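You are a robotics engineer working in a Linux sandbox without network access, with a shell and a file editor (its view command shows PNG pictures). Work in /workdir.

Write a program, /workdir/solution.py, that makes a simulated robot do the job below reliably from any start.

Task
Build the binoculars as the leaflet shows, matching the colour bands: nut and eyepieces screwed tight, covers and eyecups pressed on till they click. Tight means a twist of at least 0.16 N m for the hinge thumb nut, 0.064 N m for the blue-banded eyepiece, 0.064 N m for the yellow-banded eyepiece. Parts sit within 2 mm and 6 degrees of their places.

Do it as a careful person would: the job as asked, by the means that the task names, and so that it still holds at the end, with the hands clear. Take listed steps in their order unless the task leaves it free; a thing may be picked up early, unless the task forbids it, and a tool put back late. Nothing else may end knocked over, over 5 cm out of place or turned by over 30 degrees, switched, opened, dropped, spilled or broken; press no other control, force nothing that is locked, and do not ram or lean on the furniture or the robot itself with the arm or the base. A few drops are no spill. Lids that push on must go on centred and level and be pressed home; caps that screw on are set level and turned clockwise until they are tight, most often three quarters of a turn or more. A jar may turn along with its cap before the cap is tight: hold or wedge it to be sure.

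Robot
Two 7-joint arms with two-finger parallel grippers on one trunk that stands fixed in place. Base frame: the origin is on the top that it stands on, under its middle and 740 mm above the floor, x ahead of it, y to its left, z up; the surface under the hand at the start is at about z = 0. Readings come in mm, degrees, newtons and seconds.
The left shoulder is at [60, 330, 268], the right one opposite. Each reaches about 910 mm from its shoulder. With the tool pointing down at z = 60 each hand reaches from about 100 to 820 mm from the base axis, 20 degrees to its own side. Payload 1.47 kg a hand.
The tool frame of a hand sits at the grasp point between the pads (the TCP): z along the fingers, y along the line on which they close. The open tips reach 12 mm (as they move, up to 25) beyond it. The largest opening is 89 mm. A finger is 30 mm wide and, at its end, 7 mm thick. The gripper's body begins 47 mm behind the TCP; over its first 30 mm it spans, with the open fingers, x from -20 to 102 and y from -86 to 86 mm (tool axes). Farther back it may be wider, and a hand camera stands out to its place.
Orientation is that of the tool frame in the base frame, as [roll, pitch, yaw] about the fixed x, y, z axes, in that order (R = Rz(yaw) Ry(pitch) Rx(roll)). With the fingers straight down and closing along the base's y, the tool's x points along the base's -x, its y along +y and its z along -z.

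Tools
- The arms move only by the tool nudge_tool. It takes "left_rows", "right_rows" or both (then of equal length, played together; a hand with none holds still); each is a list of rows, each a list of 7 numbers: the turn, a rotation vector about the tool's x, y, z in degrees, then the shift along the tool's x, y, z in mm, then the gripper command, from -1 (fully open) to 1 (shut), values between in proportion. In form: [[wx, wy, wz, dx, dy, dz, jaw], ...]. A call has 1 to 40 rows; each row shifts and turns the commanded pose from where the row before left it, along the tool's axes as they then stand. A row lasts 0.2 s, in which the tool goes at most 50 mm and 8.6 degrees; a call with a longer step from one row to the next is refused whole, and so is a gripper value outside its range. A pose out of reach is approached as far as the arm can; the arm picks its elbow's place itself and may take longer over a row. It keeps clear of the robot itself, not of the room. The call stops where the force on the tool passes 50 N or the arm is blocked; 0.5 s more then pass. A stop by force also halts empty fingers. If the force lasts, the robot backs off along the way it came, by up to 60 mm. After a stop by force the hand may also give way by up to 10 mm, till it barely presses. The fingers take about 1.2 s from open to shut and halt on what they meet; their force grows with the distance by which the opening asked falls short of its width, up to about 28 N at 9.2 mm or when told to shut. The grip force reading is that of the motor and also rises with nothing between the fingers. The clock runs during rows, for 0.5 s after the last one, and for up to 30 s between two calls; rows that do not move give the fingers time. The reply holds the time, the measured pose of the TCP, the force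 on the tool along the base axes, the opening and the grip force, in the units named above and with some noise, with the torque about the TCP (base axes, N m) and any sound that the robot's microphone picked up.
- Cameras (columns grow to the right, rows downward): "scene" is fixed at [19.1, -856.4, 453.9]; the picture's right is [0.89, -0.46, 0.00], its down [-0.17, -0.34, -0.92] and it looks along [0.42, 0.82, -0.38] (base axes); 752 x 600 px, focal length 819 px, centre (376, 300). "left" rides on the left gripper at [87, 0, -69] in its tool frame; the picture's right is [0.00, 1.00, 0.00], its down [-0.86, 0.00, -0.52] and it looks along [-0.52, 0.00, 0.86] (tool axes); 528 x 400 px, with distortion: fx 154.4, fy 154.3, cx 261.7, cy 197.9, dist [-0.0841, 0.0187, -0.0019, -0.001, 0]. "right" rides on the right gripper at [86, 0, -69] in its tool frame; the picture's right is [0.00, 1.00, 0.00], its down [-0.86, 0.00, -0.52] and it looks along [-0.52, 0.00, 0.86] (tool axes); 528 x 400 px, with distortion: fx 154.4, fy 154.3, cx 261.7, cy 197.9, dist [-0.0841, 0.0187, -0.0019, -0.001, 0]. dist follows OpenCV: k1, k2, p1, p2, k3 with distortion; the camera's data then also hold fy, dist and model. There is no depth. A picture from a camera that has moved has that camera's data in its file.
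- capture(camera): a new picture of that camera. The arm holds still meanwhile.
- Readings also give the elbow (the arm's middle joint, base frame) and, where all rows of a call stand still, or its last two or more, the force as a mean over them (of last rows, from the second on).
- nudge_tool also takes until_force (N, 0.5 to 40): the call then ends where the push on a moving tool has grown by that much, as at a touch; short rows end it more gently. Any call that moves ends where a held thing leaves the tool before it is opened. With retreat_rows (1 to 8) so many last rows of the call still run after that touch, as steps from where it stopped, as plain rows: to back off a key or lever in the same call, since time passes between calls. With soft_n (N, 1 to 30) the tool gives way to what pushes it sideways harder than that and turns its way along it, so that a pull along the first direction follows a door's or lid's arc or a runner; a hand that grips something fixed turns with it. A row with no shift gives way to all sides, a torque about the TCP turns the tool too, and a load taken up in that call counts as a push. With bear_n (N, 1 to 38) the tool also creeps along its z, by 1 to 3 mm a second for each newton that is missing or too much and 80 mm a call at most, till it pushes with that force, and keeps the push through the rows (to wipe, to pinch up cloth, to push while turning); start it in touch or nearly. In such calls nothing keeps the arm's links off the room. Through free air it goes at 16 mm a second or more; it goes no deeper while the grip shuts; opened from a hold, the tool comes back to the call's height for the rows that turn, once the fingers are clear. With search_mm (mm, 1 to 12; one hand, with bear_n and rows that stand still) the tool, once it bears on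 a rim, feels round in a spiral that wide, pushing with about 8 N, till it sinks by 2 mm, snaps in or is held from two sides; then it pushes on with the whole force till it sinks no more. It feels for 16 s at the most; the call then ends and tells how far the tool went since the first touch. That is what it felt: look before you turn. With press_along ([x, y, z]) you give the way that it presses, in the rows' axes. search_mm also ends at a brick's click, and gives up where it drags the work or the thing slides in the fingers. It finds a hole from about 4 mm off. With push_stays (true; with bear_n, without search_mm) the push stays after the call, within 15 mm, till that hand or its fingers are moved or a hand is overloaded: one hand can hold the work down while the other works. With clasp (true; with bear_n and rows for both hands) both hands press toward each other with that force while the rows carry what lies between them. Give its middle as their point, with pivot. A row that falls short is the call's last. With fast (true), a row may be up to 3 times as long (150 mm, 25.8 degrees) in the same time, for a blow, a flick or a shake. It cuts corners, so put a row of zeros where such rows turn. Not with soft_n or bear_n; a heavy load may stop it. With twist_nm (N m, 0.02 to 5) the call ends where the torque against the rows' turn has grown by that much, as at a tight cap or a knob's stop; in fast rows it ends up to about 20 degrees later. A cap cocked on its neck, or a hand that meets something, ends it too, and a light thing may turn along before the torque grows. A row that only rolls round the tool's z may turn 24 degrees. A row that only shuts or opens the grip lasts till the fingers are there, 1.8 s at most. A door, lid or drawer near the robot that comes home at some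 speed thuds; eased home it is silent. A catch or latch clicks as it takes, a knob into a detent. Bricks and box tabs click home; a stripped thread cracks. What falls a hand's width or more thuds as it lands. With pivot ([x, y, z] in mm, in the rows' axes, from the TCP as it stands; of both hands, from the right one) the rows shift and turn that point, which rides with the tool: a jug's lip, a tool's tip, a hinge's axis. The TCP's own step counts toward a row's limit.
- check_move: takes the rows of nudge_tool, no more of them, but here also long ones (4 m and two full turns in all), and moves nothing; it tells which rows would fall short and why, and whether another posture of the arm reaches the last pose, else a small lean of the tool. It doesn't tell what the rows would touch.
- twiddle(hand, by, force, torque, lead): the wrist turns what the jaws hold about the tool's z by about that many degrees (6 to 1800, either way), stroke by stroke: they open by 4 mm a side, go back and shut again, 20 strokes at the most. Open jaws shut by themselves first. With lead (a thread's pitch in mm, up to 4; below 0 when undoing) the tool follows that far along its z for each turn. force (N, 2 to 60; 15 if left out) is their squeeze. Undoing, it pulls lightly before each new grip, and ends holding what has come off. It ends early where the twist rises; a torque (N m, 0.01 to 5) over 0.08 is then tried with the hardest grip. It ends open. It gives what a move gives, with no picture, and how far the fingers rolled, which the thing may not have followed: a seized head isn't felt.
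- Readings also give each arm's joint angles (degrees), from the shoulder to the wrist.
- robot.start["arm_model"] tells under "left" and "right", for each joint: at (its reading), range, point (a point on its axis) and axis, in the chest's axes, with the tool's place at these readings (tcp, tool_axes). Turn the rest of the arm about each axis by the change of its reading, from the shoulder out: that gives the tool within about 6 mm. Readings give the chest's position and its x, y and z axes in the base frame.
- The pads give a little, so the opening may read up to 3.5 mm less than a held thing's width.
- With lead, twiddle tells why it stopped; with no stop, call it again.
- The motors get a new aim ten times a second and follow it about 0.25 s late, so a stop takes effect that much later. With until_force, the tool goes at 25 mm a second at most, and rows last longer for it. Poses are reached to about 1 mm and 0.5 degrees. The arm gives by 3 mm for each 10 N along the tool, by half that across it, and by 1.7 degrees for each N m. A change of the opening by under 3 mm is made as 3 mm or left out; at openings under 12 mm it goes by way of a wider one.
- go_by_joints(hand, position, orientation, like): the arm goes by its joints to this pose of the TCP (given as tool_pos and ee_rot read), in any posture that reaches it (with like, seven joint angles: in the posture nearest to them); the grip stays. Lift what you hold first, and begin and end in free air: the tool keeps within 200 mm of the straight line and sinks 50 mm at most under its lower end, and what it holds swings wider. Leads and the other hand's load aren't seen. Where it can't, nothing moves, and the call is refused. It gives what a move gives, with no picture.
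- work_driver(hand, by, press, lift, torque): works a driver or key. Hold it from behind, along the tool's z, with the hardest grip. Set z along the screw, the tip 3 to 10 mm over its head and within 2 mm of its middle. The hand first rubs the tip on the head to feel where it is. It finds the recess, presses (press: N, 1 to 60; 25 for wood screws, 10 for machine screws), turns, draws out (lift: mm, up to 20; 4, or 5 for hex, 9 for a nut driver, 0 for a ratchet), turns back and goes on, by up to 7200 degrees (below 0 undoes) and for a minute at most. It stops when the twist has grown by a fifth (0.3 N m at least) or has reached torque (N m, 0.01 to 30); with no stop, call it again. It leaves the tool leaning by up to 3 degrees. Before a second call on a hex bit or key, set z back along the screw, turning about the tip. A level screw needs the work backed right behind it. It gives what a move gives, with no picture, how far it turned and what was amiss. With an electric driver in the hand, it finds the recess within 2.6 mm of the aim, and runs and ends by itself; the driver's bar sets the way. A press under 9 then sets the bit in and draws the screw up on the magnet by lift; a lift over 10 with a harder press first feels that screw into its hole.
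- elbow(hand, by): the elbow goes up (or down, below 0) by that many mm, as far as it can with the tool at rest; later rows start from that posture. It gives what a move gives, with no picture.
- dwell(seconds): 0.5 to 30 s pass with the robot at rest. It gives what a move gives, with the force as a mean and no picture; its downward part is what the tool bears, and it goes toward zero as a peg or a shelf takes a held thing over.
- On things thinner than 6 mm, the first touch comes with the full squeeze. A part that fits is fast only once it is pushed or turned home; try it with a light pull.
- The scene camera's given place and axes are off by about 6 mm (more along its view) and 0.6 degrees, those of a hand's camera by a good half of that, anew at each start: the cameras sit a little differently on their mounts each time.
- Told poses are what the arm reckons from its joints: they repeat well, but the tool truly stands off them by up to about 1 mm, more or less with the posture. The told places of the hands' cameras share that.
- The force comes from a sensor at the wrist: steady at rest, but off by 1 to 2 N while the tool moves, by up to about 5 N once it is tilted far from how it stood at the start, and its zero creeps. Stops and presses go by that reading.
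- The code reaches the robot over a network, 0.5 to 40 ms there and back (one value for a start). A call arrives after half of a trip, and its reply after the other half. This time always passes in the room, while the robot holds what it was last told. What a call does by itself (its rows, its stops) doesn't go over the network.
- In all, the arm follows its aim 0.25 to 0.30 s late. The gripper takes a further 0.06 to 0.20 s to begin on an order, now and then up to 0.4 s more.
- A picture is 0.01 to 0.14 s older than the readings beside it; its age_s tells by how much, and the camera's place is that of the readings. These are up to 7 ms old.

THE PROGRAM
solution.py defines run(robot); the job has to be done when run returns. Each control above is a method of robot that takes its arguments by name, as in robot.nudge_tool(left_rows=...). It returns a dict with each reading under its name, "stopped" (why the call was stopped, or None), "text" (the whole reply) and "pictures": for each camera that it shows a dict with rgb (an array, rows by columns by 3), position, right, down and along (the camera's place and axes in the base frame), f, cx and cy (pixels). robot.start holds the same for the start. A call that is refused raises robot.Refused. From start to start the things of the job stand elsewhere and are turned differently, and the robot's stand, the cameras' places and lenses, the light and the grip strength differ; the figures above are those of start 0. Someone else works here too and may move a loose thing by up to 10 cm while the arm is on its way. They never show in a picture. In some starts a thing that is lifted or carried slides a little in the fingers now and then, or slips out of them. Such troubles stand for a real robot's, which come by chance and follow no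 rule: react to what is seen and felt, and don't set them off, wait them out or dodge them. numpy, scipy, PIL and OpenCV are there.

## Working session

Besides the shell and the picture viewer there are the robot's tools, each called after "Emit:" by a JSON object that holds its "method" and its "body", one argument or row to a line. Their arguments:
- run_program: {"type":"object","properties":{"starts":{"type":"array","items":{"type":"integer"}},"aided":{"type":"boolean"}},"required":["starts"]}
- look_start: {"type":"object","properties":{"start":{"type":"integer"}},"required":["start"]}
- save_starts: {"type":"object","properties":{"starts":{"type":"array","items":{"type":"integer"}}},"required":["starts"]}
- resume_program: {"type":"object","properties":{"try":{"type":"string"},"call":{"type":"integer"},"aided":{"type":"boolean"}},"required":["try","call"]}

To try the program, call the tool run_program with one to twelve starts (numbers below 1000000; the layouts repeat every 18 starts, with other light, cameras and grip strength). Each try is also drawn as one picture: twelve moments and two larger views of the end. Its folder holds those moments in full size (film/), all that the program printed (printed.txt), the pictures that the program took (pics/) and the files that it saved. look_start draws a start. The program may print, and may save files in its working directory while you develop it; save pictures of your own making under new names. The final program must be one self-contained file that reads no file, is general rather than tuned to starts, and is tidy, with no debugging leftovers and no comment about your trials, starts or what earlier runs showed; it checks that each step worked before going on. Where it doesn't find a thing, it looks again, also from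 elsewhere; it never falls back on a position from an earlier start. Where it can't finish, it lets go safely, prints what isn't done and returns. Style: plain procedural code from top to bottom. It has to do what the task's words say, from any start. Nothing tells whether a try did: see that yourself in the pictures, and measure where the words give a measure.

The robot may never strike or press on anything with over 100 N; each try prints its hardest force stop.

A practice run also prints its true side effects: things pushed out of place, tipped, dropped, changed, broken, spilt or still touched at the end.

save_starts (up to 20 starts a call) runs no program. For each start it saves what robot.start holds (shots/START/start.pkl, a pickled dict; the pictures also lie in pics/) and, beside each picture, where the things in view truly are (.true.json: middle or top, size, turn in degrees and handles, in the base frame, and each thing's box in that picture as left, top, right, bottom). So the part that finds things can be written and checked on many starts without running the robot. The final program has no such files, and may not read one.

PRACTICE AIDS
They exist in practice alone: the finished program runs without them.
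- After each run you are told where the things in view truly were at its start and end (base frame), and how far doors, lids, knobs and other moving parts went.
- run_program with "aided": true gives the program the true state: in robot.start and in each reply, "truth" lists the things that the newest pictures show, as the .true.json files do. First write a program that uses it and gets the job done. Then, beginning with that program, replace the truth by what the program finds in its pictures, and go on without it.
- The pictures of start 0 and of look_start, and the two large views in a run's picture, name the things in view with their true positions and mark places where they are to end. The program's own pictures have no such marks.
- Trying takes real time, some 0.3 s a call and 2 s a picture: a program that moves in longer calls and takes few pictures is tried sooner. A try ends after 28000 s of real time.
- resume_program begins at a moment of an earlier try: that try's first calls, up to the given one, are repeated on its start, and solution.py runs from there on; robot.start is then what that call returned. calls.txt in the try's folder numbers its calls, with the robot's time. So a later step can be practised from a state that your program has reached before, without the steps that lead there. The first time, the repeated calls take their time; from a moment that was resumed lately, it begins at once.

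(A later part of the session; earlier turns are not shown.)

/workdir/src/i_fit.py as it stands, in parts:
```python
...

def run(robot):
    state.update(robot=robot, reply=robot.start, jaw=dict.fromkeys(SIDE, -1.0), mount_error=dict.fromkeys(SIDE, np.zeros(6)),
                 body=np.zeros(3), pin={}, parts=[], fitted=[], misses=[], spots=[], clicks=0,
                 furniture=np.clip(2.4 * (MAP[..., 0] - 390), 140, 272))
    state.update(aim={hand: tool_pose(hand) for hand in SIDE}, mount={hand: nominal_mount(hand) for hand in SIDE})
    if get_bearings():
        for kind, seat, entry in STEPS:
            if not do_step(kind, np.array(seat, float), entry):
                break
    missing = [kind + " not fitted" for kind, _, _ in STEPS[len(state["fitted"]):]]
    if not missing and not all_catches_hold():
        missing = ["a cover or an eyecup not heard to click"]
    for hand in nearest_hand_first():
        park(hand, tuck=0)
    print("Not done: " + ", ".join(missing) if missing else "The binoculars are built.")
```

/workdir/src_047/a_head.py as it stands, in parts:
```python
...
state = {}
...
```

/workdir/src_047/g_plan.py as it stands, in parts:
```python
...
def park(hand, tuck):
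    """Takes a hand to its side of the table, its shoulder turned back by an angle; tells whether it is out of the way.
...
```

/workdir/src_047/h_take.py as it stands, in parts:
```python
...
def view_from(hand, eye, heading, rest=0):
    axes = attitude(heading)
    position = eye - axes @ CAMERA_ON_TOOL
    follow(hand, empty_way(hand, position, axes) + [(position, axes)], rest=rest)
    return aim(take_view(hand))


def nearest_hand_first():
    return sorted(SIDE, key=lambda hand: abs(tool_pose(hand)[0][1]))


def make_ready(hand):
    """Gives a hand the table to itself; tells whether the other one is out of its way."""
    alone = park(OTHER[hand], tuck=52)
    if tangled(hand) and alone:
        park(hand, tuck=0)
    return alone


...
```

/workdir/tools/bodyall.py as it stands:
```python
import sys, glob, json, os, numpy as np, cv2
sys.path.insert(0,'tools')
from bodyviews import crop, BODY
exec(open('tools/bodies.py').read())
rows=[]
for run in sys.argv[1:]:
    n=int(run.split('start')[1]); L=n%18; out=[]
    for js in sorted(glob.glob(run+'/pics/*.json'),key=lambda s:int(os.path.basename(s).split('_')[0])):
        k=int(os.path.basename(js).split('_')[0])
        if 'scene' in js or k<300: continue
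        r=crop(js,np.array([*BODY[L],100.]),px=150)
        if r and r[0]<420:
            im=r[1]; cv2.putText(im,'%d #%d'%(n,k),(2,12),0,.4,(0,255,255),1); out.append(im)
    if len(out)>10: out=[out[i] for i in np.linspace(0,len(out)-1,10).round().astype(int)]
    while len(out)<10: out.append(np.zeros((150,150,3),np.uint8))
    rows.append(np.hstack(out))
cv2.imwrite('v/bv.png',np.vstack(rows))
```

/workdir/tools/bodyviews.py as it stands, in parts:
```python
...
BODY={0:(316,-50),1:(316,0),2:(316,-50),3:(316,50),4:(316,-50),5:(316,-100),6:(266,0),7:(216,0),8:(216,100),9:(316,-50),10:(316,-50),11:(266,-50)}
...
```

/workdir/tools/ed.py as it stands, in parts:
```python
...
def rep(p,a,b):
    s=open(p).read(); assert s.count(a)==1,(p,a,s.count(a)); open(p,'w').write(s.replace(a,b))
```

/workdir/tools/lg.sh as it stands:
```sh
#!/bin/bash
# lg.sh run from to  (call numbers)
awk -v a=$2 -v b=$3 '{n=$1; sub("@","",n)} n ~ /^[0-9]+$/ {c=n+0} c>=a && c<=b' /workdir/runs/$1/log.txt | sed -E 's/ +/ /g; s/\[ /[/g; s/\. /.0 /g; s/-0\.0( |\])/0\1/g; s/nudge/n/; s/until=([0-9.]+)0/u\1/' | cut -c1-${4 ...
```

Emit:
{"method": "run_program", "body": {
  "starts": [516,517,518,519,520,521,522,523,524,525,526,527],
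  "aided": false
}}

```text
start 516: the program ran to its end; ended at 1525 s after 794 calls; force stops 0; side effects: none; picture: runs/048_start516/film.png
truly, at the start (base frame, mm): hinge collar middle [467.0, 139.0, 7.0], turned 158.0 degrees; red hinge ring middle [447.0, -157.0, 5.0], turned 110.0 degrees; mounted prism middle [309.0, 291.0, 10.0], turned 89.0 degrees; bare prism middle [189.0, 261.0, 10.0], turned 160.0 degrees; dioptre ring middle [192.0, 162.0, 5.0], turned 144.0 degrees; mounted prism middle [121.0, 68.0, 10.0], turned 84.0 degrees; bare prism middle [372.0, -55.0, 10.0], turned -77.0 degrees; dioptre ring middle [114.0, -59.0, 5.0], turned -81.0 degrees; hinge thumb nut middle [398.0, 82.0, 7.0], turned -118.0 degrees; blue-banded prism cover middle [341.0, 478.0, 29.0], turned 103.0 degrees; blue-banded eyepiece middle [487.0, 489.0, 12.0], turned 157.0 degrees; rubber eyecup middle [462.0, 264.0, 9.0], turned -2.0 degrees; yellow-banded prism cover middle [180.0, -201.0, 29.0], turned -1.0 degrees; yellow-banded eyepiece middle [501.0, -77.0, 12.0], turned 105.0 degrees; rubber eyecup middle [299.0, -90.0, 9.0], turned 150.0 degrees; sealed swab pack middle [665.0, 550.0, 25.0], turned -82.0 degrees
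truly, at the end (base frame, mm): dioptre ring middle [305.0, 186.0, 134.0], turned 158.0 degrees; blue-banded prism cover middle [317.0, 196.0, 94.0], turned -91.0 degrees; rubber eyecup middle [305.0, 114.0, 149.0], turned -125.0 degrees; rubber eyecup middle [305.0, 186.0, 149.0], turned -165.0 degrees; ribbed grip ring middle [355.0, -790.0, 13.0], turned -90.0 degrees
The yellow cover got out of the fingers.
The binoculars are built.

start 517: the program ran to its end; ended at 1458 s after 770 calls; force stops 0; side effects: none; picture: runs/048_start517/film.png
truly, at the start (base frame, mm): hinge collar middle [505.0, 243.0, 7.0], turned -115.0 degrees; red hinge ring middle [473.0, 197.0, 5.0], turned 173.0 degrees; mounted prism middle [368.0, 176.0, 10.0], turned 95.0 degrees; bare prism middle [203.0, 162.0, 10.0], turned -153.0 degrees; dioptre ring middle [286.0, 171.0, 5.0], turned -118.0 degrees; mounted prism middle [219.0, 59.0, 10.0], turned -4.0 degrees; bare prism middle [383.0, -175.0, 10.0], turned -79.0 degrees; dioptre ring middle [240.0, -48.0, 5.0], turned -43.0 degrees; hinge thumb nut middle [214.0, -133.0, 7.0], turned 114.0 degrees; blue-banded prism cover middle [432.0, 82.0, 29.0], turned 64.0 degrees; blue-banded eyepiece middle [581.0, 265.0, 12.0], turned -9.0 degrees; rubber eyecup middle [258.0, 370.0, 9.0], turned 155.0 degrees; yellow-banded prism cover middle [461.0, -235.0, 29.0], turned -2.0 degrees; yellow-banded eyepiece middle [454.0, -52.0, 12.0], turned 96.0 degrees; rubber eyecup middle [94.0, -123.0, 9.0], turned 28.0 degrees; binocular body middle [316.0, 50.0, 57.0], turned -90.0 degrees
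truly, at the end (base frame, mm): dioptre ring middle [305.0, 13.0, 134.0], turned 162.0 degrees; dioptre ring middle [305.0, 86.0, 134.0], turned 62.0 degrees; blue-banded prism cover middle [316.0, 95.0, 94.0], turned -90.0 degrees; rubber eyecup middle [305.0, 13.0, 149.0], turned -24.0 degrees; yellow-banded prism cover middle [316.0, 3.0, 94.0], turned -90.0 degrees; yellow-banded eyepiece middle [305.0, 13.0, 127.0], turned -79.0 degrees; rubber eyecup middle [305.0, 85.0, 149.0], turned -91.0 degrees; ribbed grip ring middle [355.0, -890.0, 13.0], turned -90.0 degrees
The binoculars are built.

start 518: the program ran to its end; ended at 1524 s after 787 calls; force stops 0; side effects: none; picture: runs/048_start518/film.png
truly, at the start (base frame, mm): hinge collar middle [391.0, 149.0, 7.0], turned -24.0 degrees; red hinge ring middle [403.0, -181.0, 5.0], turned 150.0 degrees; mounted prism middle [301.0, 224.0, 10.0], turned -94.0 degrees; bare prism middle [344.0, 329.0, 10.0], turned 34.0 degrees; dioptre ring middle [196.0, 56.0, 5.0], turned 152.0 degrees; mounted prism middle [391.0, 39.0, 10.0], turned 173.0 degrees; bare prism middle [374.0, 98.0, 10.0], turned -82.0 degrees; dioptre ring middle [534.0, -214.0, 5.0], turned 179.0 degrees; hinge thumb nut middle [467.0, -96.0, 7.0], turned 169.0 degrees; blue-banded prism cover middle [256.0, 412.0, 29.0], turned -49.0 degrees; blue-banded eyepiece middle [460.0, 235.0, 12.0], turned 75.0 degrees; rubber eyecup middle [149.0, 168.0, 9.0], turned -43.0 degrees; yellow-banded prism cover middle [206.0, -36.0, 29.0], turned -51.0 degrees; yellow-banded eyepiece middle [385.0, -67.0, 12.0], turned 147.0 degrees; rubber eyecup middle [455.0, 125.0, 9.0], turned 51.0 degrees; binocular body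 middle [316.0, 50.0, 57.0], turned -90.0 degrees
truly, at the end (base frame, mm): blue-banded prism cover middle [317.0, 96.0, 94.0], turned -90.0 degrees; yellow-banded prism cover middle [316.0, 4.0, 94.0], turned -90.0 degrees; rubber eyecup middle [306.0, 86.0, 149.0], turned 97.0 degrees; ribbed grip ring middle [355.0, -890.0, 13.0], turned -90.0 degrees
The yellow cover got out of the fingers.
The binoculars are built.

start 519: the program ran to its end; ended at 1578 s after 791 calls; force stops 0; side effects: none; picture: runs/048_start519/film.png
truly, at the start (base frame, mm): hinge collar middle [240.0, 219.0, 7.0], turned -105.0 degrees; red hinge ring middle [120.0, 154.0, 5.0], turned 21.0 degrees; mounted prism middle [190.0, 62.0, 10.0], turned -37.0 degrees; bare prism middle [339.0, 93.0, 10.0], turned 34.0 degrees; dioptre ring middle [115.0, 254.0, 5.0], turned -51.0 degrees; mounted prism middle [103.0, -7.0, 10.0], turned -49.0 degrees; bare prism middle [298.0, -111.0, 10.0], turned 10.0 degrees; dioptre ring middle [380.0, -179.0, 5.0], turned 86.0 degrees; hinge thumb nut middle [163.0, -70.0, 7.0], turned 126.0 degrees; blue-banded prism cover middle [334.0, 382.0, 29.0], turned -68.0 degrees; blue-banded eyepiece middle [179.0, -14.0, 12.0], turned -36.0 degrees; rubber eyecup middle [343.0, 186.0, 9.0], turned 142.0 degrees; yellow-banded prism cover middle [376.0, -26.0, 29.0], turned 37.0 degrees; yellow-banded eyepiece middle [309.0, -175.0, 12.0], turned -31.0 degrees; rubber eyecup middle [410.0, 86.0, 9.0], turned -149.0 degrees; binocular leaflet middle [577.0, 111.0, 133.0], turned -84.0 degrees
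truly, at the end (base frame, mm): red hinge ring middle [266.0, 50.0, 91.0], turned 18.0 degrees; dioptre ring middle [255.0, 14.0, 134.0], turned 68.0 degrees; dioptre ring middle [255.0, 86.0, 134.0], turned -109.0 degrees; hinge thumb nut middle [266.0, 50.0, 103.0], turned 155.0 degrees; blue-banded prism cover middle [266.0, 96.0, 94.0], turned -90.0 degrees; blue-banded eyepiece middle [255.0, 86.0, 128.0], turned -51.0 degrees; rubber eyecup middle [255.0, 14.0, 149.0], turned 141.0 degrees; yellow-banded prism cover middle [266.0, 4.0, 94.0], turned -90.0 degrees; yellow-banded eyepiece middle [255.0, 14.0, 128.0], turned 159.0 degrees; rubber eyecup middle [255.0, 86.0, 149.0], turned 15.0 degrees; ribbed grip ring middle [305.0, -890.0, 13.0], turned -90.0 degrees; sealed lens paper pack middle [610.0, -770.0, 23.0], turned -85.0 degrees
The red ring couldn't be taken.
The binoculars are built.

start 520: the program ran to its end; ended at 1687 s after 853 calls; force stops 0; side effects: none; picture: runs/048_start520/film.png
truly, at the start (base frame, mm): hinge collar middle [171.0, 252.0, 7.0], turned 169.0 degrees; red hinge ring middle [326.0, 270.0, 5.0], turned 132.0 degrees; mounted prism middle [409.0, 55.0, 10.0], turned -140.0 degrees; bare prism middle [240.0, 230.0, 10.0], turned -2.0 degrees; dioptre ring middle [143.0, 44.0, 5.0], turned -125.0 degrees; mounted prism middle [309.0, -119.0, 10.0], turned 3.0 degrees; bare prism middle [365.0, 123.0, 10.0], turned -148.0 degrees; dioptre ring middle [263.0, -17.0, 5.0], turned 121.0 degrees; hinge thumb nut middle [96.0, -114.0, 7.0], turned -95.0 degrees; blue-banded prism cover middle [99.0, 209.0, 29.0], turned 176.0 degrees; blue-banded eyepiece middle [185.0, 367.0, 12.0], turned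 -61.0 degrees; rubber eyecup middle [379.0, 339.0, 9.0], turned -52.0 degrees; yellow-banded prism cover middle [202.0, -279.0, 29.0], turned 78.0 degrees; yellow-banded eyepiece middle [368.0, -1.0, 12.0], turned 169.0 degrees; rubber eyecup middle [401.0, -162.0, 9.0], turned 106.0 degrees; binocular leaflet middle [585.0, 97.0, 133.0], turned -94.0 degrees
truly, at the end (base frame, mm): red hinge ring middle [265.0, 100.0, 91.0], turned -168.0 degrees; dioptre ring middle [254.0, 136.0, 134.0], turned -124.0 degrees; dioptre ring middle [254.0, 64.0, 134.0], turned 47.0 degrees; hinge thumb nut middle [265.0, 100.0, 103.0], turned -130.0 degrees; blue-banded prism cover middle [265.0, 146.0, 94.0], turned -90.0 degrees; blue-banded eyepiece middle [254.0, 136.0, 128.0], turned -155.0 degrees; rubber eyecup middle [254.0, 64.0, 149.0], turned -53.0 degrees; yellow-banded prism cover middle [265.0, 54.0, 94.0], turned -90.0 degrees; yellow-banded eyepiece middle [254.0, 64.0, 128.0], turned 151.0 degrees; rubber eyecup middle [254.0, 136.0, 149.0], turned 106.0 degrees; ribbed grip ring middle [305.0, -840.0, 13.0], turned -90.0 degrees; sealed lens paper pack middle [610.0, -720.0, 23.0], turned -85.0 degrees
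The collar couldn't be taken.
The binoculars are built.

start 521: the program ran to its end; ended at 1323 s after 702 calls; force stops 0; side effects: none; picture: runs/048_start521/film.png
truly, at the start (base frame, mm): hinge collar middle [260.0, -54.0, 7.0], turned -160.0 degrees; red hinge ring middle [349.0, 187.0, 5.0], turned 149.0 degrees; mounted prism middle [173.0, -13.0, 10.0], turned -12.0 degrees; bare prism middle [412.0, 164.0, 10.0], turned 62.0 degrees; dioptre ring middle [425.0, -50.0, 5.0], turned 116.0 degrees; mounted prism middle [279.0, -117.0, 10.0], turned 161.0 degrees; bare prism middle [446.0, -195.0, 10.0], turned 106.0 degrees; dioptre ring middle [464.0, -312.0, 5.0], turned 124.0 degrees; hinge thumb nut middle [472.0, 22.0, 7.0], turned -45.0 degrees; blue-banded prism cover middle [553.0, 347.0, 29.0], turned -129.0 degrees; blue-banded eyepiece middle [248.0, 210.0, 12.0], turned 147.0 degrees; rubber eyecup middle [403.0, 397.0, 9.0], turned -133.0 degrees; yellow-banded prism cover middle [315.0, -331.0, 29.0], turned -90.0 degrees; yellow-banded eyepiece middle [200.0, 65.0, 12.0], turned -41.0 degrees; rubber eyecup middle [414.0, 91.0, 9.0], turned -52.0 degrees; binocular body middle [316.0, 50.0, 57.0], turned -90.0 degrees
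truly, at the end (base frame, mm): hinge collar middle [316.0, 50.0, 79.0], turned -102.0 degrees; red hinge ring middle [316.0, 50.0, 91.0], turned -33.0 degrees; dioptre ring middle [305.0, 14.0, 134.0], turned -5.0 degrees; dioptre ring middle [305.0, 86.0, 134.0], turned -161.0 degrees; hinge thumb nut middle [316.0, 49.0, 103.0], turned -148.0 degrees; blue-banded prism cover middle [316.0, 95.0, 94.0], turned -90.0 degrees; blue-banded eyepiece middle [305.0, 86.0, 128.0], turned 161.0 degrees; rubber eyecup middle [305.0, 86.0, 149.0], turned 121.0 degrees; yellow-banded prism cover middle [316.0, 3.0, 94.0], turned -90.0 degrees; yellow-banded eyepiece middle [305.0, 13.0, 128.0], turned -88.0 degrees; rubber eyecup middle [305.0, 13.0, 149.0], turned -100.0 degrees; ribbed grip ring middle [355.0, -890.0, 13.0], turned -90.0 degrees
The binoculars are built.

start 522: the program ran to its end; ended at 1507 s after 750 calls; force stops 0; side effects: none; picture: runs/048_start522/film.png
truly, at the start (base frame, mm): hinge collar middle [410.0, 177.0, 7.0], turned 132.0 degrees; red hinge ring middle [388.0, -234.0, 5.0], turned -170.0 degrees; mounted prism middle [215.0, 195.0, 10.0], turned -47.0 degrees; bare prism middle [333.0, 180.0, 10.0], turned -53.0 degrees; dioptre ring middle [255.0, 339.0, 5.0], turned 156.0 degrees; mounted prism middle [393.0, -154.0, 10.0], turned 120.0 degrees; bare prism middle [404.0, -423.0, 10.0], turned -170.0 degrees; dioptre ring middle [410.0, -327.0, 5.0], turned -97.0 degrees; hinge thumb nut middle [112.0, -84.0, 7.0], turned -93.0 degrees; blue-banded prism cover middle [407.0, 16.0, 29.0], turned -116.0 degrees; blue-banded eyepiece middle [334.0, -171.0, 12.0], turned 135.0 degrees; rubber eyecup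 middle [108.0, 204.0, 9.0], turned -23.0 degrees; yellow-banded prism cover middle [277.0, -363.0, 29.0], turned 39.0 degrees; yellow-banded eyepiece middle [182.0, -222.0, 12.0], turned -157.0 degrees; rubber eyecup middle [429.0, -89.0, 9.0], turned 156.0 degrees; binocular body middle [316.0, -50.0, 57.0], turned -90.0 degrees
truly, at the end (base frame, mm): hinge collar middle [316.0, -50.0, 79.0], turned -47.0 degrees; red hinge ring middle [316.0, -50.0, 91.0], turned 97.0 degrees; mounted prism middle [316.0, -14.0, 73.0], turned 0.0 degrees; bare prism middle [325.0, -96.0, 93.0], turned -90.0 degrees; dioptre ring middle [306.0, -86.0, 134.0], turned 36.0 degrees; mounted prism middle [316.0, -86.0, 73.0], turned 180.0 degrees; bare prism middle [325.0, -4.0, 93.0], turned 90.0 degrees; dioptre ring middle [305.0, -14.0, 134.0], turned -67.0 degrees; hinge thumb nut middle [316.0, -50.0, 103.0], turned -55.0 degrees; blue-banded prism cover middle [316.0, -4.0, 94.0], turned -90.0 degrees; blue-banded eyepiece middle [305.0, -14.0, 128.0], turned -95.0 degrees; rubber eyecup middle [306.0, -86.0, 148.0], turned -98.0 degrees; yellow-banded prism cover middle [317.0, -96.0, 94.0], turned -90.0 degrees; rubber eyecup middle [305.0, -14.0, 149.0], turned -161.0 degrees; ribbed grip ring middle [355.0, -990.0, 13.0], turned -90.0 degrees
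The collar couldn't be taken.
The binoculars are built.

start 523: the program ran to its end; ended at 1687 s after 858 calls; force stops 0; side effects: none; picture: runs/048_start523/film.png
truly, at the start (base frame, mm): hinge collar middle [411.0, 106.0, 7.0], turned -173.0 degrees; red hinge ring middle [243.0, -137.0, 5.0], turned -106.0 degrees; mounted prism middle [230.0, 337.0, 10.0], turned 45.0 degrees; bare prism middle [339.0, 224.0, 10.0], turned 158.0 degrees; dioptre ring middle [451.0, 231.0, 5.0], turned 139.0 degrees; mounted prism middle [169.0, 34.0, 10.0], turned -142.0 degrees; bare prism middle [488.0, -193.0, 10.0], turned -122.0 degrees; dioptre ring middle [182.0, -310.0, 5.0], turned 130.0 degrees; hinge thumb nut middle [297.0, -174.0, 7.0], turned 153.0 degrees; blue-banded prism cover middle [449.0, 393.0, 29.0], turned 72.0 degrees; blue-banded eyepiece middle [232.0, 123.0, 12.0], turned 79.0 degrees; rubber eyecup middle [405.0, -119.0, 9.0], turned -32.0 degrees; yellow-banded prism cover middle [365.0, -356.0, 29.0], turned 43.0 degrees; yellow-banded eyepiece middle [174.0, -132.0, 12.0], turned -62.0 degrees; rubber eyecup middle [397.0, -37.0, 9.0], turned 160.0 degrees; binocular body middle [316.0, 0.0, 57.0], turned -90.0 degrees
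truly, at the end (base frame, mm): red hinge ring middle [316.0, 0.0, 91.0], turned -26.0 degrees; dioptre ring middle [305.0, 36.0, 134.0], turned -160.0 degrees; dioptre ring middle [306.0, -35.0, 134.0], turned 37.0 degrees; hinge thumb nut middle [316.0, 0.0, 103.0], turned -131.0 degrees; blue-banded prism cover middle [316.0, 46.0, 94.0], turned -90.0 degrees; blue-banded eyepiece middle [305.0, 36.0, 128.0], turned -86.0 degrees; rubber eyecup middle [305.0, 36.0, 149.0], turned 46.0 degrees; yellow-banded prism cover middle [317.0, -46.0, 94.0], turned -90.0 degrees; yellow-banded eyepiece middle [306.0, -36.0, 128.0], turned -98.0 degrees; rubber eyecup middle [306.0, -36.0, 149.0], turned 75.0 degrees; ribbed grip ring middle [355.0, -940.0, 13.0], turned -90.0 degrees
The collar got out of the fingers.
The binoculars are built.

start 524: the program ran to its end; ended at 2027 s after 1052 calls; force stops 0; side effects: none; picture: runs/048_start524/film.png
truly, at the start (base frame, mm): hinge collar middle [498.0, 239.0, 7.0], turned 168.0 degrees; red hinge ring middle [434.0, -379.0, 5.0], turned -117.0 degrees; mounted prism middle [332.0, 194.0, 10.0], turned 56.0 degrees; bare prism middle [237.0, -65.0, 10.0], turned -145.0 degrees; dioptre ring middle [305.0, 93.0, 5.0], turned 4.0 degrees; mounted prism middle [217.0, -2.0, 10.0], turned -24.0 degrees; bare prism middle [453.0, -58.0, 10.0], turned -60.0 degrees; dioptre ring middle [308.0, -206.0, 5.0], turned 115.0 degrees; hinge thumb nut middle [374.0, -193.0, 7.0], turned -8.0 degrees; blue-banded prism cover middle [405.0, 63.0, 29.0], turned -146.0 degrees; blue-banded eyepiece middle [352.0, 285.0, 12.0], turned 83.0 degrees; rubber eyecup middle [199.0, 180.0, 9.0], turned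 -148.0 degrees; yellow-banded prism cover middle [223.0, -202.0, 29.0], turned -123.0 degrees; yellow-banded eyepiece middle [415.0, -149.0, 12.0], turned -6.0 degrees; rubber eyecup middle [265.0, -417.0, 9.0], turned -82.0 degrees; binocular body middle [316.0, -50.0, 57.0], turned -90.0 degrees
truly, at the end (base frame, mm): hinge collar middle [316.0, -50.0, 79.0], turned 35.0 degrees; red hinge ring middle [317.0, -50.0, 91.0], turned -124.0 degrees; dioptre ring middle [305.0, -87.0, 134.0], turned 10.0 degrees; dioptre ring middle [305.0, -14.0, 134.0], turned -110.0 degrees; blue-banded prism cover middle [317.0, -5.0, 94.0], turned -90.0 degrees; rubber eyecup middle [306.0, -15.0, 149.0], turned -75.0 degrees; yellow-banded prism cover middle [317.0, -97.0, 94.0], turned -90.0 degrees; rubber eyecup middle [306.0, -87.0, 149.0], turned -76.0 degrees; ribbed grip ring middle [355.0, -990.0, 13.0], turned -90.0 degrees
The collar couldn't be taken.
The bare prism wasn't found within reach.
The yellow cover got out of the fingers.
The yellow cover got out of the fingers.
The binoculars are built.

start 525: the program ran to its end; ended at 1592 s after 839 calls; force stops 0; side effects: none; picture: runs/048_start525/film.png
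truly, at the start (base frame, mm): hinge collar middle [278.0, 322.0, 7.0], turned -72.0 degrees; red hinge ring middle [255.0, -103.0, 5.0], turned -45.0 degrees; mounted prism middle [306.0, 200.0, 10.0], turned 52.0 degrees; bare prism middle [243.0, -25.0, 10.0], turned -73.0 degrees; dioptre ring middle [417.0, 47.0, 5.0], turned 89.0 degrees; mounted prism middle [411.0, -133.0, 10.0], turned -16.0 degrees; bare prism middle [369.0, 175.0, 10.0], turned -106.0 degrees; dioptre ring middle [312.0, -75.0, 5.0], turned 164.0 degrees; hinge thumb nut middle [444.0, 195.0, 7.0], turned -5.0 degrees; blue-banded prism cover middle [440.0, 297.0, 29.0], turned 29.0 degrees; blue-banded eyepiece middle [174.0, 345.0, 12.0], turned -127.0 degrees; rubber eyecup middle [332.0, 294.0, 9.0], turned 22.0 degrees; yellow-banded prism cover middle [317.0, -307.0, 29.0], turned -47.0 degrees; yellow-banded eyepiece middle [176.0, 20.0, 12.0], turned -174.0 degrees; rubber eyecup middle [420.0, -239.0, 9.0], turned -68.0 degrees; binocular body middle [316.0, 50.0, 57.0], turned -90.0 degrees
truly, at the end (base frame, mm): dioptre ring middle [305.0, 14.0, 134.0], turned 167.0 degrees; blue-banded prism cover middle [316.0, 96.0, 94.0], turned -90.0 degrees; yellow-banded prism cover middle [316.0, 4.0, 94.0], turned -90.0 degrees; ribbed grip ring middle [355.0, -890.0, 13.0], turned -90.0 degrees
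The binoculars are built.

start 526: the program ran to its end; ended at 1838 s after 942 calls; force stops 0; side effects: none; picture: runs/048_start526/film.png
truly, at the start (base frame, mm): hinge collar middle [217.0, -200.0, 7.0], turned 4.0 degrees; red hinge ring middle [405.0, -108.0, 5.0], turned -47.0 degrees; mounted prism middle [463.0, -37.0, 10.0], turned 5.0 degrees; bare prism middle [234.0, 309.0, 10.0], turned 17.0 degrees; dioptre ring middle [161.0, 273.0, 5.0], turned -77.0 degrees; mounted prism middle [149.0, -93.0, 10.0], turned -170.0 degrees; bare prism middle [503.0, -353.0, 10.0], turned 169.0 degrees; dioptre ring middle [238.0, -11.0, 5.0], turned 16.0 degrees; hinge thumb nut middle [234.0, -271.0, 7.0], turned -14.0 degrees; blue-banded prism cover middle [125.0, 93.0, 29.0], turned -156.0 degrees; blue-banded eyepiece middle [386.0, -187.0, 12.0], turned 15.0 degrees; rubber eyecup middle [224.0, 97.0, 9.0], turned 158.0 degrees; yellow-banded prism cover middle [412.0, -277.0, 29.0], turned 27.0 degrees; yellow-banded eyepiece middle [359.0, 121.0, 12.0], turned 90.0 degrees; rubber eyecup middle [327.0, -230.0, 9.0], turned -19.0 degrees; binocular body middle [316.0, -50.0, 57.0], turned -90.0 degrees
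truly, at the end (base frame, mm): red hinge ring middle [316.0, -50.0, 91.0], turned -123.0 degrees; dioptre ring middle [305.0, -14.0, 134.0], turned 13.0 degrees; dioptre ring middle [305.0, -86.0, 134.0], turned 106.0 degrees; hinge thumb nut middle [316.0, -50.0, 103.0], turned 41.0 degrees; blue-banded prism cover middle [316.0, -4.0, 94.0], turned -90.0 degrees; blue-banded eyepiece middle [305.0, -14.0, 128.0], turned -53.0 degrees; rubber eyecup middle [305.0, -14.0, 149.0], turned -166.0 degrees; yellow-banded prism cover middle [316.0, -96.0, 94.0], turned -90.0 degrees; yellow-banded eyepiece middle [305.0, -86.0, 128.0], turned 99.0 degrees; rubber eyecup middle [305.0, -86.0, 149.0], turned -125.0 degrees; ribbed grip ring middle [355.0, -990.0, 13.0], turned -90.0 degrees
The bare prism had to be set down again.
The bare prism had to be set down again.
The binoculars are built.

start 527: the program ran to its end; ended at 1544 s after 818 calls; force stops 0; side effects: none; picture: runs/048_start527/film.png
truly, at the start (base frame, mm): hinge collar middle [463.0, -106.0, 7.0], turned 105.0 degrees; red hinge ring middle [375.0, -472.0, 5.0], turned -104.0 degrees; mounted prism middle [523.0, 179.0, 10.0], turned -175.0 degrees; bare prism middle [461.0, -31.0, 10.0], turned 21.0 degrees; dioptre ring middle [408.0, 86.0, 5.0], turned -161.0 degrees; mounted prism middle [280.0, -288.0, 10.0], turned -170.0 degrees; bare prism middle [218.0, -143.0, 10.0], turned -13.0 degrees; dioptre ring middle [320.0, -418.0, 5.0], turned -72.0 degrees; hinge thumb nut middle [478.0, -191.0, 7.0], turned 28.0 degrees; blue-banded prism cover middle [299.0, 189.0, 29.0], turned -14.0 degrees; blue-banded eyepiece middle [407.0, -160.0, 12.0], turned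 -32.0 degrees; rubber eyecup middle [225.0, 23.0, 9.0], turned -92.0 degrees; yellow-banded prism cover middle [231.0, -428.0, 29.0], turned -141.0 degrees; yellow-banded eyepiece middle [454.0, 23.0, 12.0], turned 100.0 degrees; rubber eyecup middle [387.0, -363.0, 9.0], turned 30.0 degrees; binocular body middle [316.0, -100.0, 57.0], turned -90.0 degrees
truly, at the end (base frame, mm): dioptre ring middle [306.0, -64.0, 134.0], turned 64.0 degrees; blue-banded prism cover middle [317.0, -53.0, 94.0], turned -90.0 degrees; rubber eyecup middle [306.0, -63.0, 149.0], turned -90.0 degrees; yellow-banded prism cover middle [317.0, -145.0, 94.0], turned -90.0 degrees; ribbed grip ring middle [355.0, -1040.0, 13.0], turned -90.0 degrees
The bare prism had to be set down again.
The binoculars are built.
```

```bash
cd /workdir; cp solution.py solution_048_final.py
cat > tools/bodies.py <<'EOF'
BODY.update({12:(316,150),13:(316,50),14:(316,50),15:(266,50),16:(266,100),17:(316,50)})
EOF
python3 - <<'EOF'
import cv2,glob,numpy as np
ims=[]
for n in (516,518,525,527):
    im=cv2.imread(f'runs/048_start{n}/film.png')[600:,60:1230]
    cv2.putText(im,str(n),(5,30),0,1,(0,255,255),2); ims.append(im)
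cv2.imwrite('v/ends.png',np.vstack(ims))
EOF
python3 tools/bodyall.py runs/048_start51[678] runs/048_start52[24567] && cp v/bv.png v/bv1.png
```

```text
(no output)
```

View /workdir/v/ends.png

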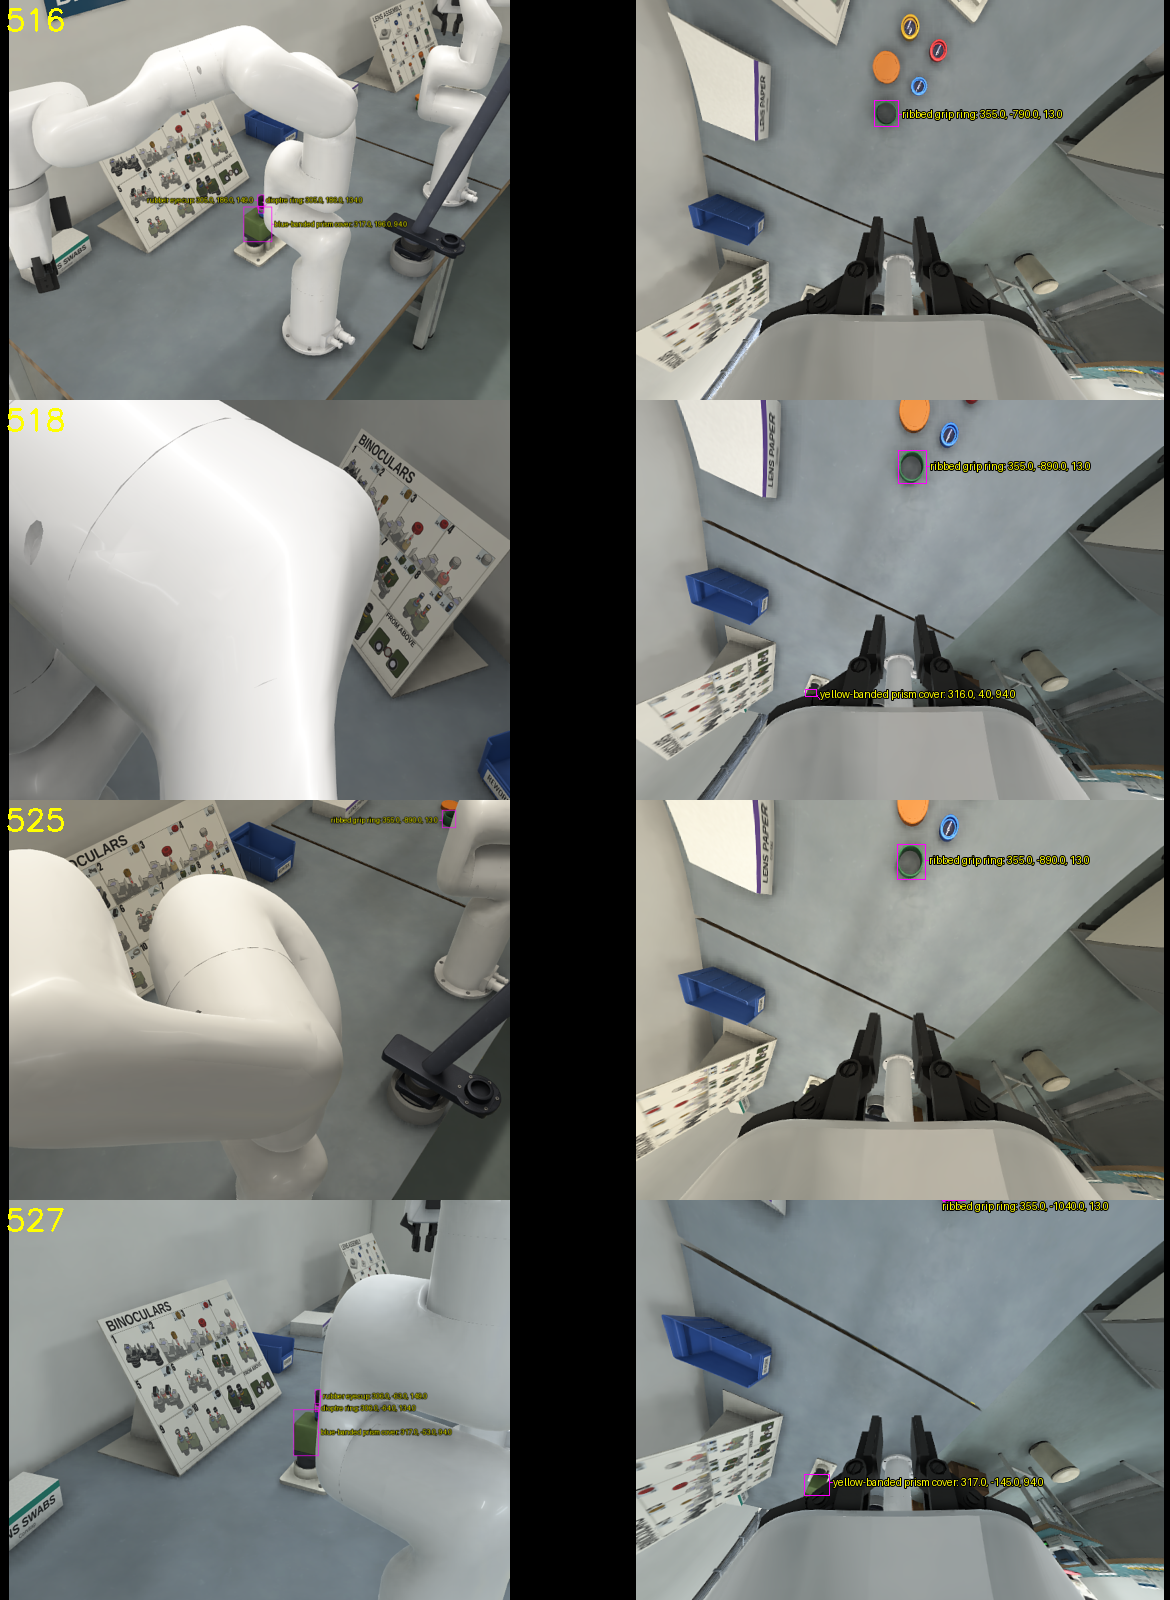

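View /workdir/v/bv1.png

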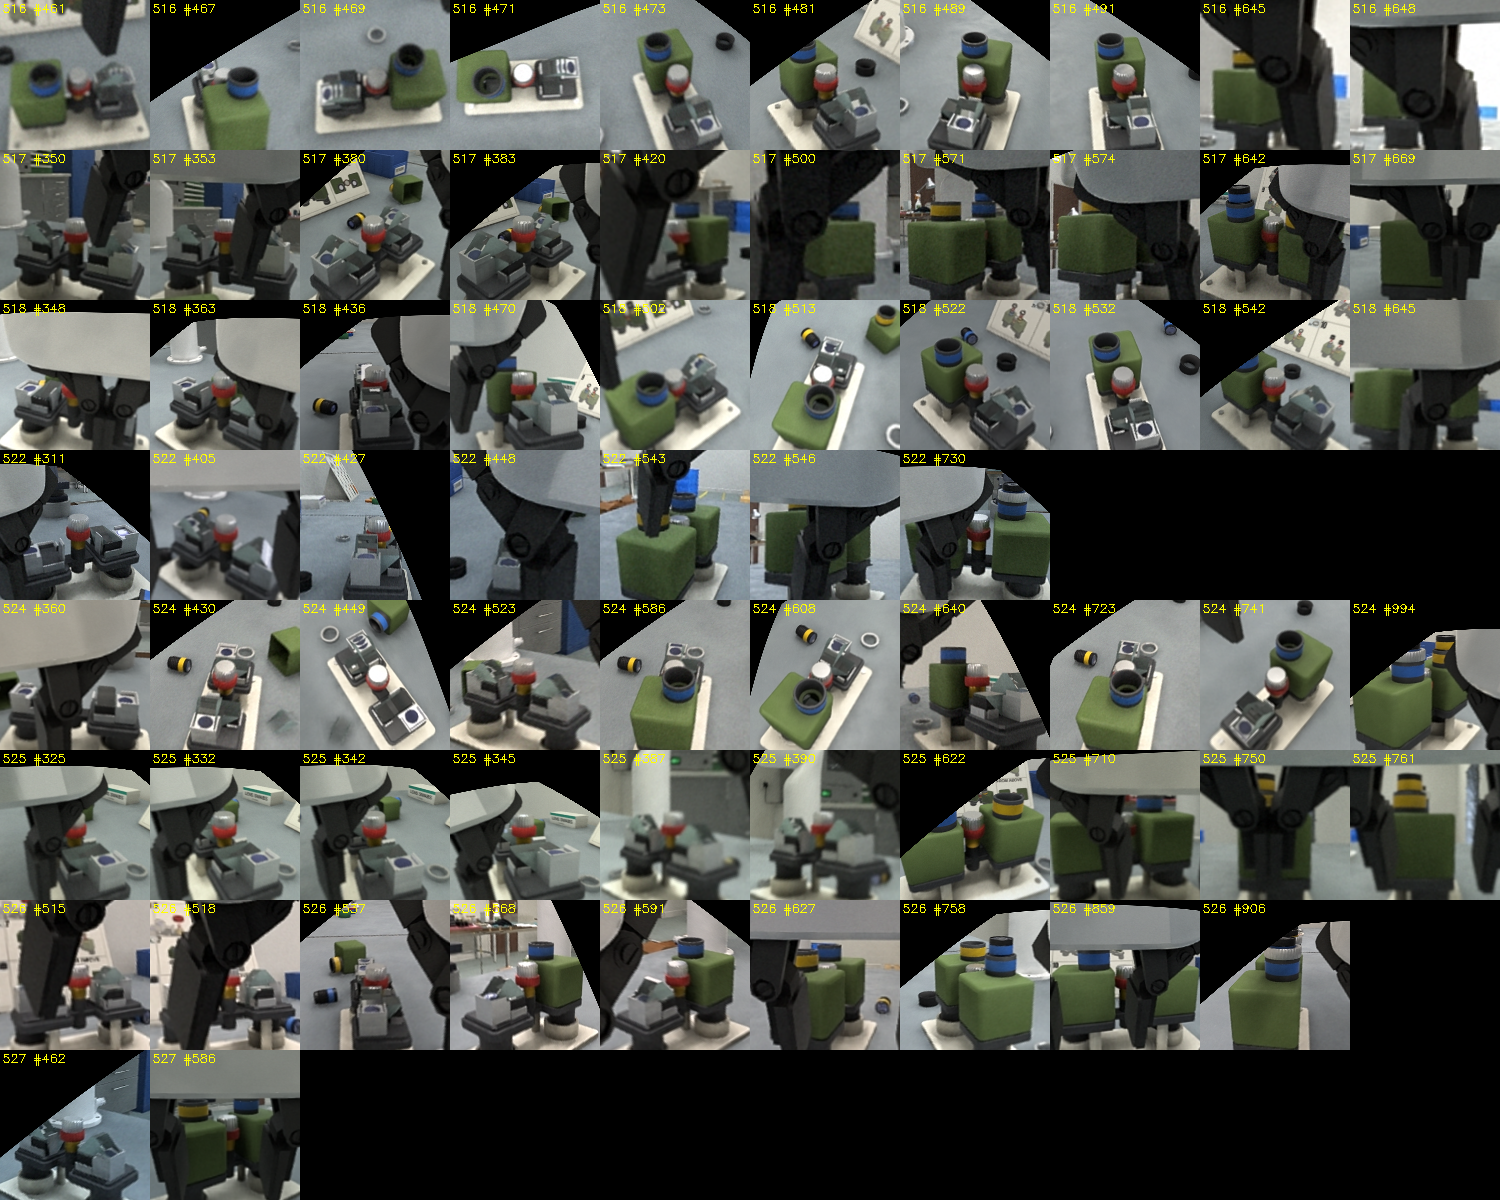

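```bash
cd /workdir && sed -n '/^def park/,/^def [a-z_]*(/p' solution.py | head -40; sed -n '/^def empty_way/,/^def [a-z_]*(/p' solution.py; sed -n '/^def way_over/,/^def [a-z_]*(/p' solution.py;  sed -n '/^def get_clear/,/^def [a-z_]*(/p' solution.py; sed -n '/^def tangled/,/^def [a-z_]*(/p' solution.py; sed -n '/^def follow/,/^def [a-z_]*(/p' solution.py; sed -n '/^def command/,/^def [a-z_]*(/p' solution.py; cat tools/ls.sh tools/bad.sh
```

```text
def park(hand, tuck):
    """Takes a hand to its side of the table, its shoulder turned back by an angle; tells whether it is out of the way.

    An arm that is wound up too far for that unwinds in the rest pose on its other side.
    """
    for attempt in range(4):
        side = next((side for side in (SIDE[hand], -SIDE[hand]) if go_to_rest(hand, side)), 0)
        if not side:
            get_clear(hand)
            if attempt == 0 or tool_pose(hand)[0][2] < REST_HEIGHT - 20:
                continue
            side = 1 if tool_pose(hand)[0][1] > shoulder(hand)[1] else -1
        position, axes = rest_pose(hand, side)
        posture = easy_posture(hand, position, axes)[0] + np.array([-1, 0, 1, 0, 0, 0, 0]) * tuck * (side == SIDE[hand])
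        if abs(reading(hand, "joint angles") - posture).max() > 25:
            command("go_by_joints", hand=hand, position=position.tolist(), orientation=[180, 0, 60 * side], like=posture.tolist())
            state["aim"][hand] = tool_pose(hand)
        if side == SIDE[hand] and abs(reading(hand, "joint angles") - posture).max() <= 25:
            break
    return tool_pose(hand)[0][1] * SIDE[hand] > 500


def surroundings(without):
def empty_way(hand, position, axes):
    gap = round(float(reading(hand, "finger_gap")))
    return way_over(hand, position, axes, hand_points(gap, gap))


def fly(hand, way, rest=0):
def way_over(hand, position, axes, points, without=None):
    """A low way that clears everything, is easy on the arm and ends over the given pose."""
    heights = np.maximum(widened(height_map(without), 12), 48)
    ways = []
    for detour in (False, True):
        poses = swing(hand, position, axes, detour)
        needed = np.array([14 - clearance(points, *pose, heights) for pose in poses])
        ends = state["aim"][hand][0][2], max(needed[-1], position[2])
        needed = np.maximum(maximum_filter1d(needed, 3), min(ends))
        needed[[0, -1]] = np.maximum(needed[[0, -1]], ends)
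        count = np.arange(len(poses))
        levels = np.max(needed - 12 * abs(count - count[:, None]), axis=1)
        way = [(place + level * UP, frame) for (place, frame), level in zip(poses, levels)][::2]
        strain = max([0.6] + [easy_posture(hand, *pose)[1] for pose in way[1:-1]])
        ways.append((strain + 0.15 * detour, way + [(poses[-1][0] + ends[1] * UP, axes)]))
    return min(ways, key=lambda way: way[0])[1]


def empty_way(hand, position, axes):
def get_clear(hand):
    """Lifts a hand high over everything, by the first of some gentle ways that its arm can make."""
    now, axes = tool_pose(hand)
    outward = 90 * unit((now - shoulder(hand)) * [1, 1, 0])
    drifts = (0 * UP, outward, -outward, 90 * toward(0), 90 * toward(60 * SIDE[hand]))
    ways = [[(now + 50 * UP + drift / 6, axes), (now + max(REST_HEIGHT - now[2], 50) * UP + drift, frame)]
            for frame in (attitude(angles_of(axes)[0]), axes) for drift in drifts]
    ways += [[(now + drift / 3, axes), (now + drift + 120 * UP, axes)] for drift in drifts[1:]]
    follow(hand, next((way for way in ways if reachable(hand, way)), ways[0]), step=10, until_force=8)


def rest_pose(hand, side):
def tangled(hand):
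    """Tells whether the shoulder is turned back, the elbow has swung far out or the wrist has turned over."""
    joints = reading(hand, "joint angles")
    return joints[0] < -100 or abs(joints[2]) * min(abs(joints[1]) / 15, 1) > 50 or abs(joints[4]) > 60 or joints[5] < 0

# ---------------------------------------------------------------- cameras

def picture_axes(picture):
def follow(hand, poses, step=45.0, rest=0, **options):
    """Moves through the poses in steps that a row can make; tells whether the hand was stopped or fell short."""
    steps = []
    for (position, axes), (next_position, next_axes) in zip([state["aim"][hand]] + poses, poses):
        shift, spin = next_position - position, spin_between(axes, next_axes)
        count = int(max(np.linalg.norm(shift) / step, np.linalg.norm(spin) / 8.2)) + 1
        steps += [(position + share * shift, turned(axes, share * spin)) for share in np.arange(1, count + 1) / count]
    rows = rows_through(hand, steps + steps[-1:] * rest)
    return any(nudge(hand, rows[first:first + 40], **options) for first in range(0, len(rows), 40))


def feel_to(hand, position, axes, step=4.0, force=4.0):
def command(name, **arguments):
    """Calls the robot, keeps its readings and counts the catches heard to take; a refused call counts as stopped."""
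    try:
        reply = getattr(state["robot"], name)(**arguments)
    except state["robot"].Refused as refusal:
        return dict(state["reply"], stopped=str(refusal))
    if "left_tool_pos" in reply and name != "check_move":
        state["reply"] = reply
    heard = " ".join(line for line in reply["text"].splitlines() if line.startswith("heard"))
    state["clicks"] += heard.count("snap") - heard.count("pop")
    return reply


def reading(hand, name):
#!/bin/bash
# ls.sh run from to [width]: compact log lines (max 60)
/workdir/tools/lg.sh $1 $2 $3 330 | sed -E 's/STOP stopped in row ([0-9]+) \([a-z ]*\): (the )?(.{18}).*(heard.*)/STOP\1 \3 \4/; s/STOP stopped in row ([0-9]+) \([a-z ]*\): (the )?(.{18}).*/STOP\1 \3/; s/ M \[[^]]*\]//; s/\.0\b//g; s/ cpu[0-9]+//; s/^(@[0-9]+ [0-9]+s (feel_in|screw_tight|fasten|fit_held|grip_again|comes_off|put_down|look_at)) <[^>]*>/\1/' | cut -c1-${4:-140} | head -${5:-60}
#!/bin/bash
# bad.sh RUN [maxlines] : only the steps that went wrong
grep -E "^@|thud|pop|left the tool" /workdir/runs/$1/log.txt | grep -E "False|None|thud|heard.*pop|left the tool|shove|comes_off|grip_again|put_down" | grep -vE "push |get_clear|take_stock|choose_grip.*> cpu|look_at.*True| (13|15|18|19|20)[0-9.]+\] .*gap (2[234]|39|4[45])" | sed -E 's/ cpu[0-9]+//; s/\.0\b//g; s/ c[0-9.]+( held\[[^]]*\])?>.*->/> ->/; s/ F \[.*gap/ gap/; s/ q \[[^]]*\]//; s/  +/ /g' | cut -c1-130 | head -${2:-30}
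```

```bash
cd /workdir && cp -r src src_048 && python3 - <<'EOF'
import sys; sys.path.insert(0,'tools')
from ed import rep
p='src/i_fit.py'
rep(p,'''    for hand in nearest_hand_first():
        park(hand, tuck=0)
    print(''','''    stand_back(built=not missing)
    print(''')
rep(p,'''def run(robot):
''','''def stand_back(built):
    """Takes both hands well clear; once the binoculars are built, the right one ends high beside them with them in view."""
    if built and make_ready("right"):
        view_from("right", state["body"] + [110, -150, 330], 0)
    else:
        for hand in nearest_hand_first():
            park(hand, tuck=0)


def run(robot):
''')
EOF
./mk.sh
```

```text
1763 solution.py
```

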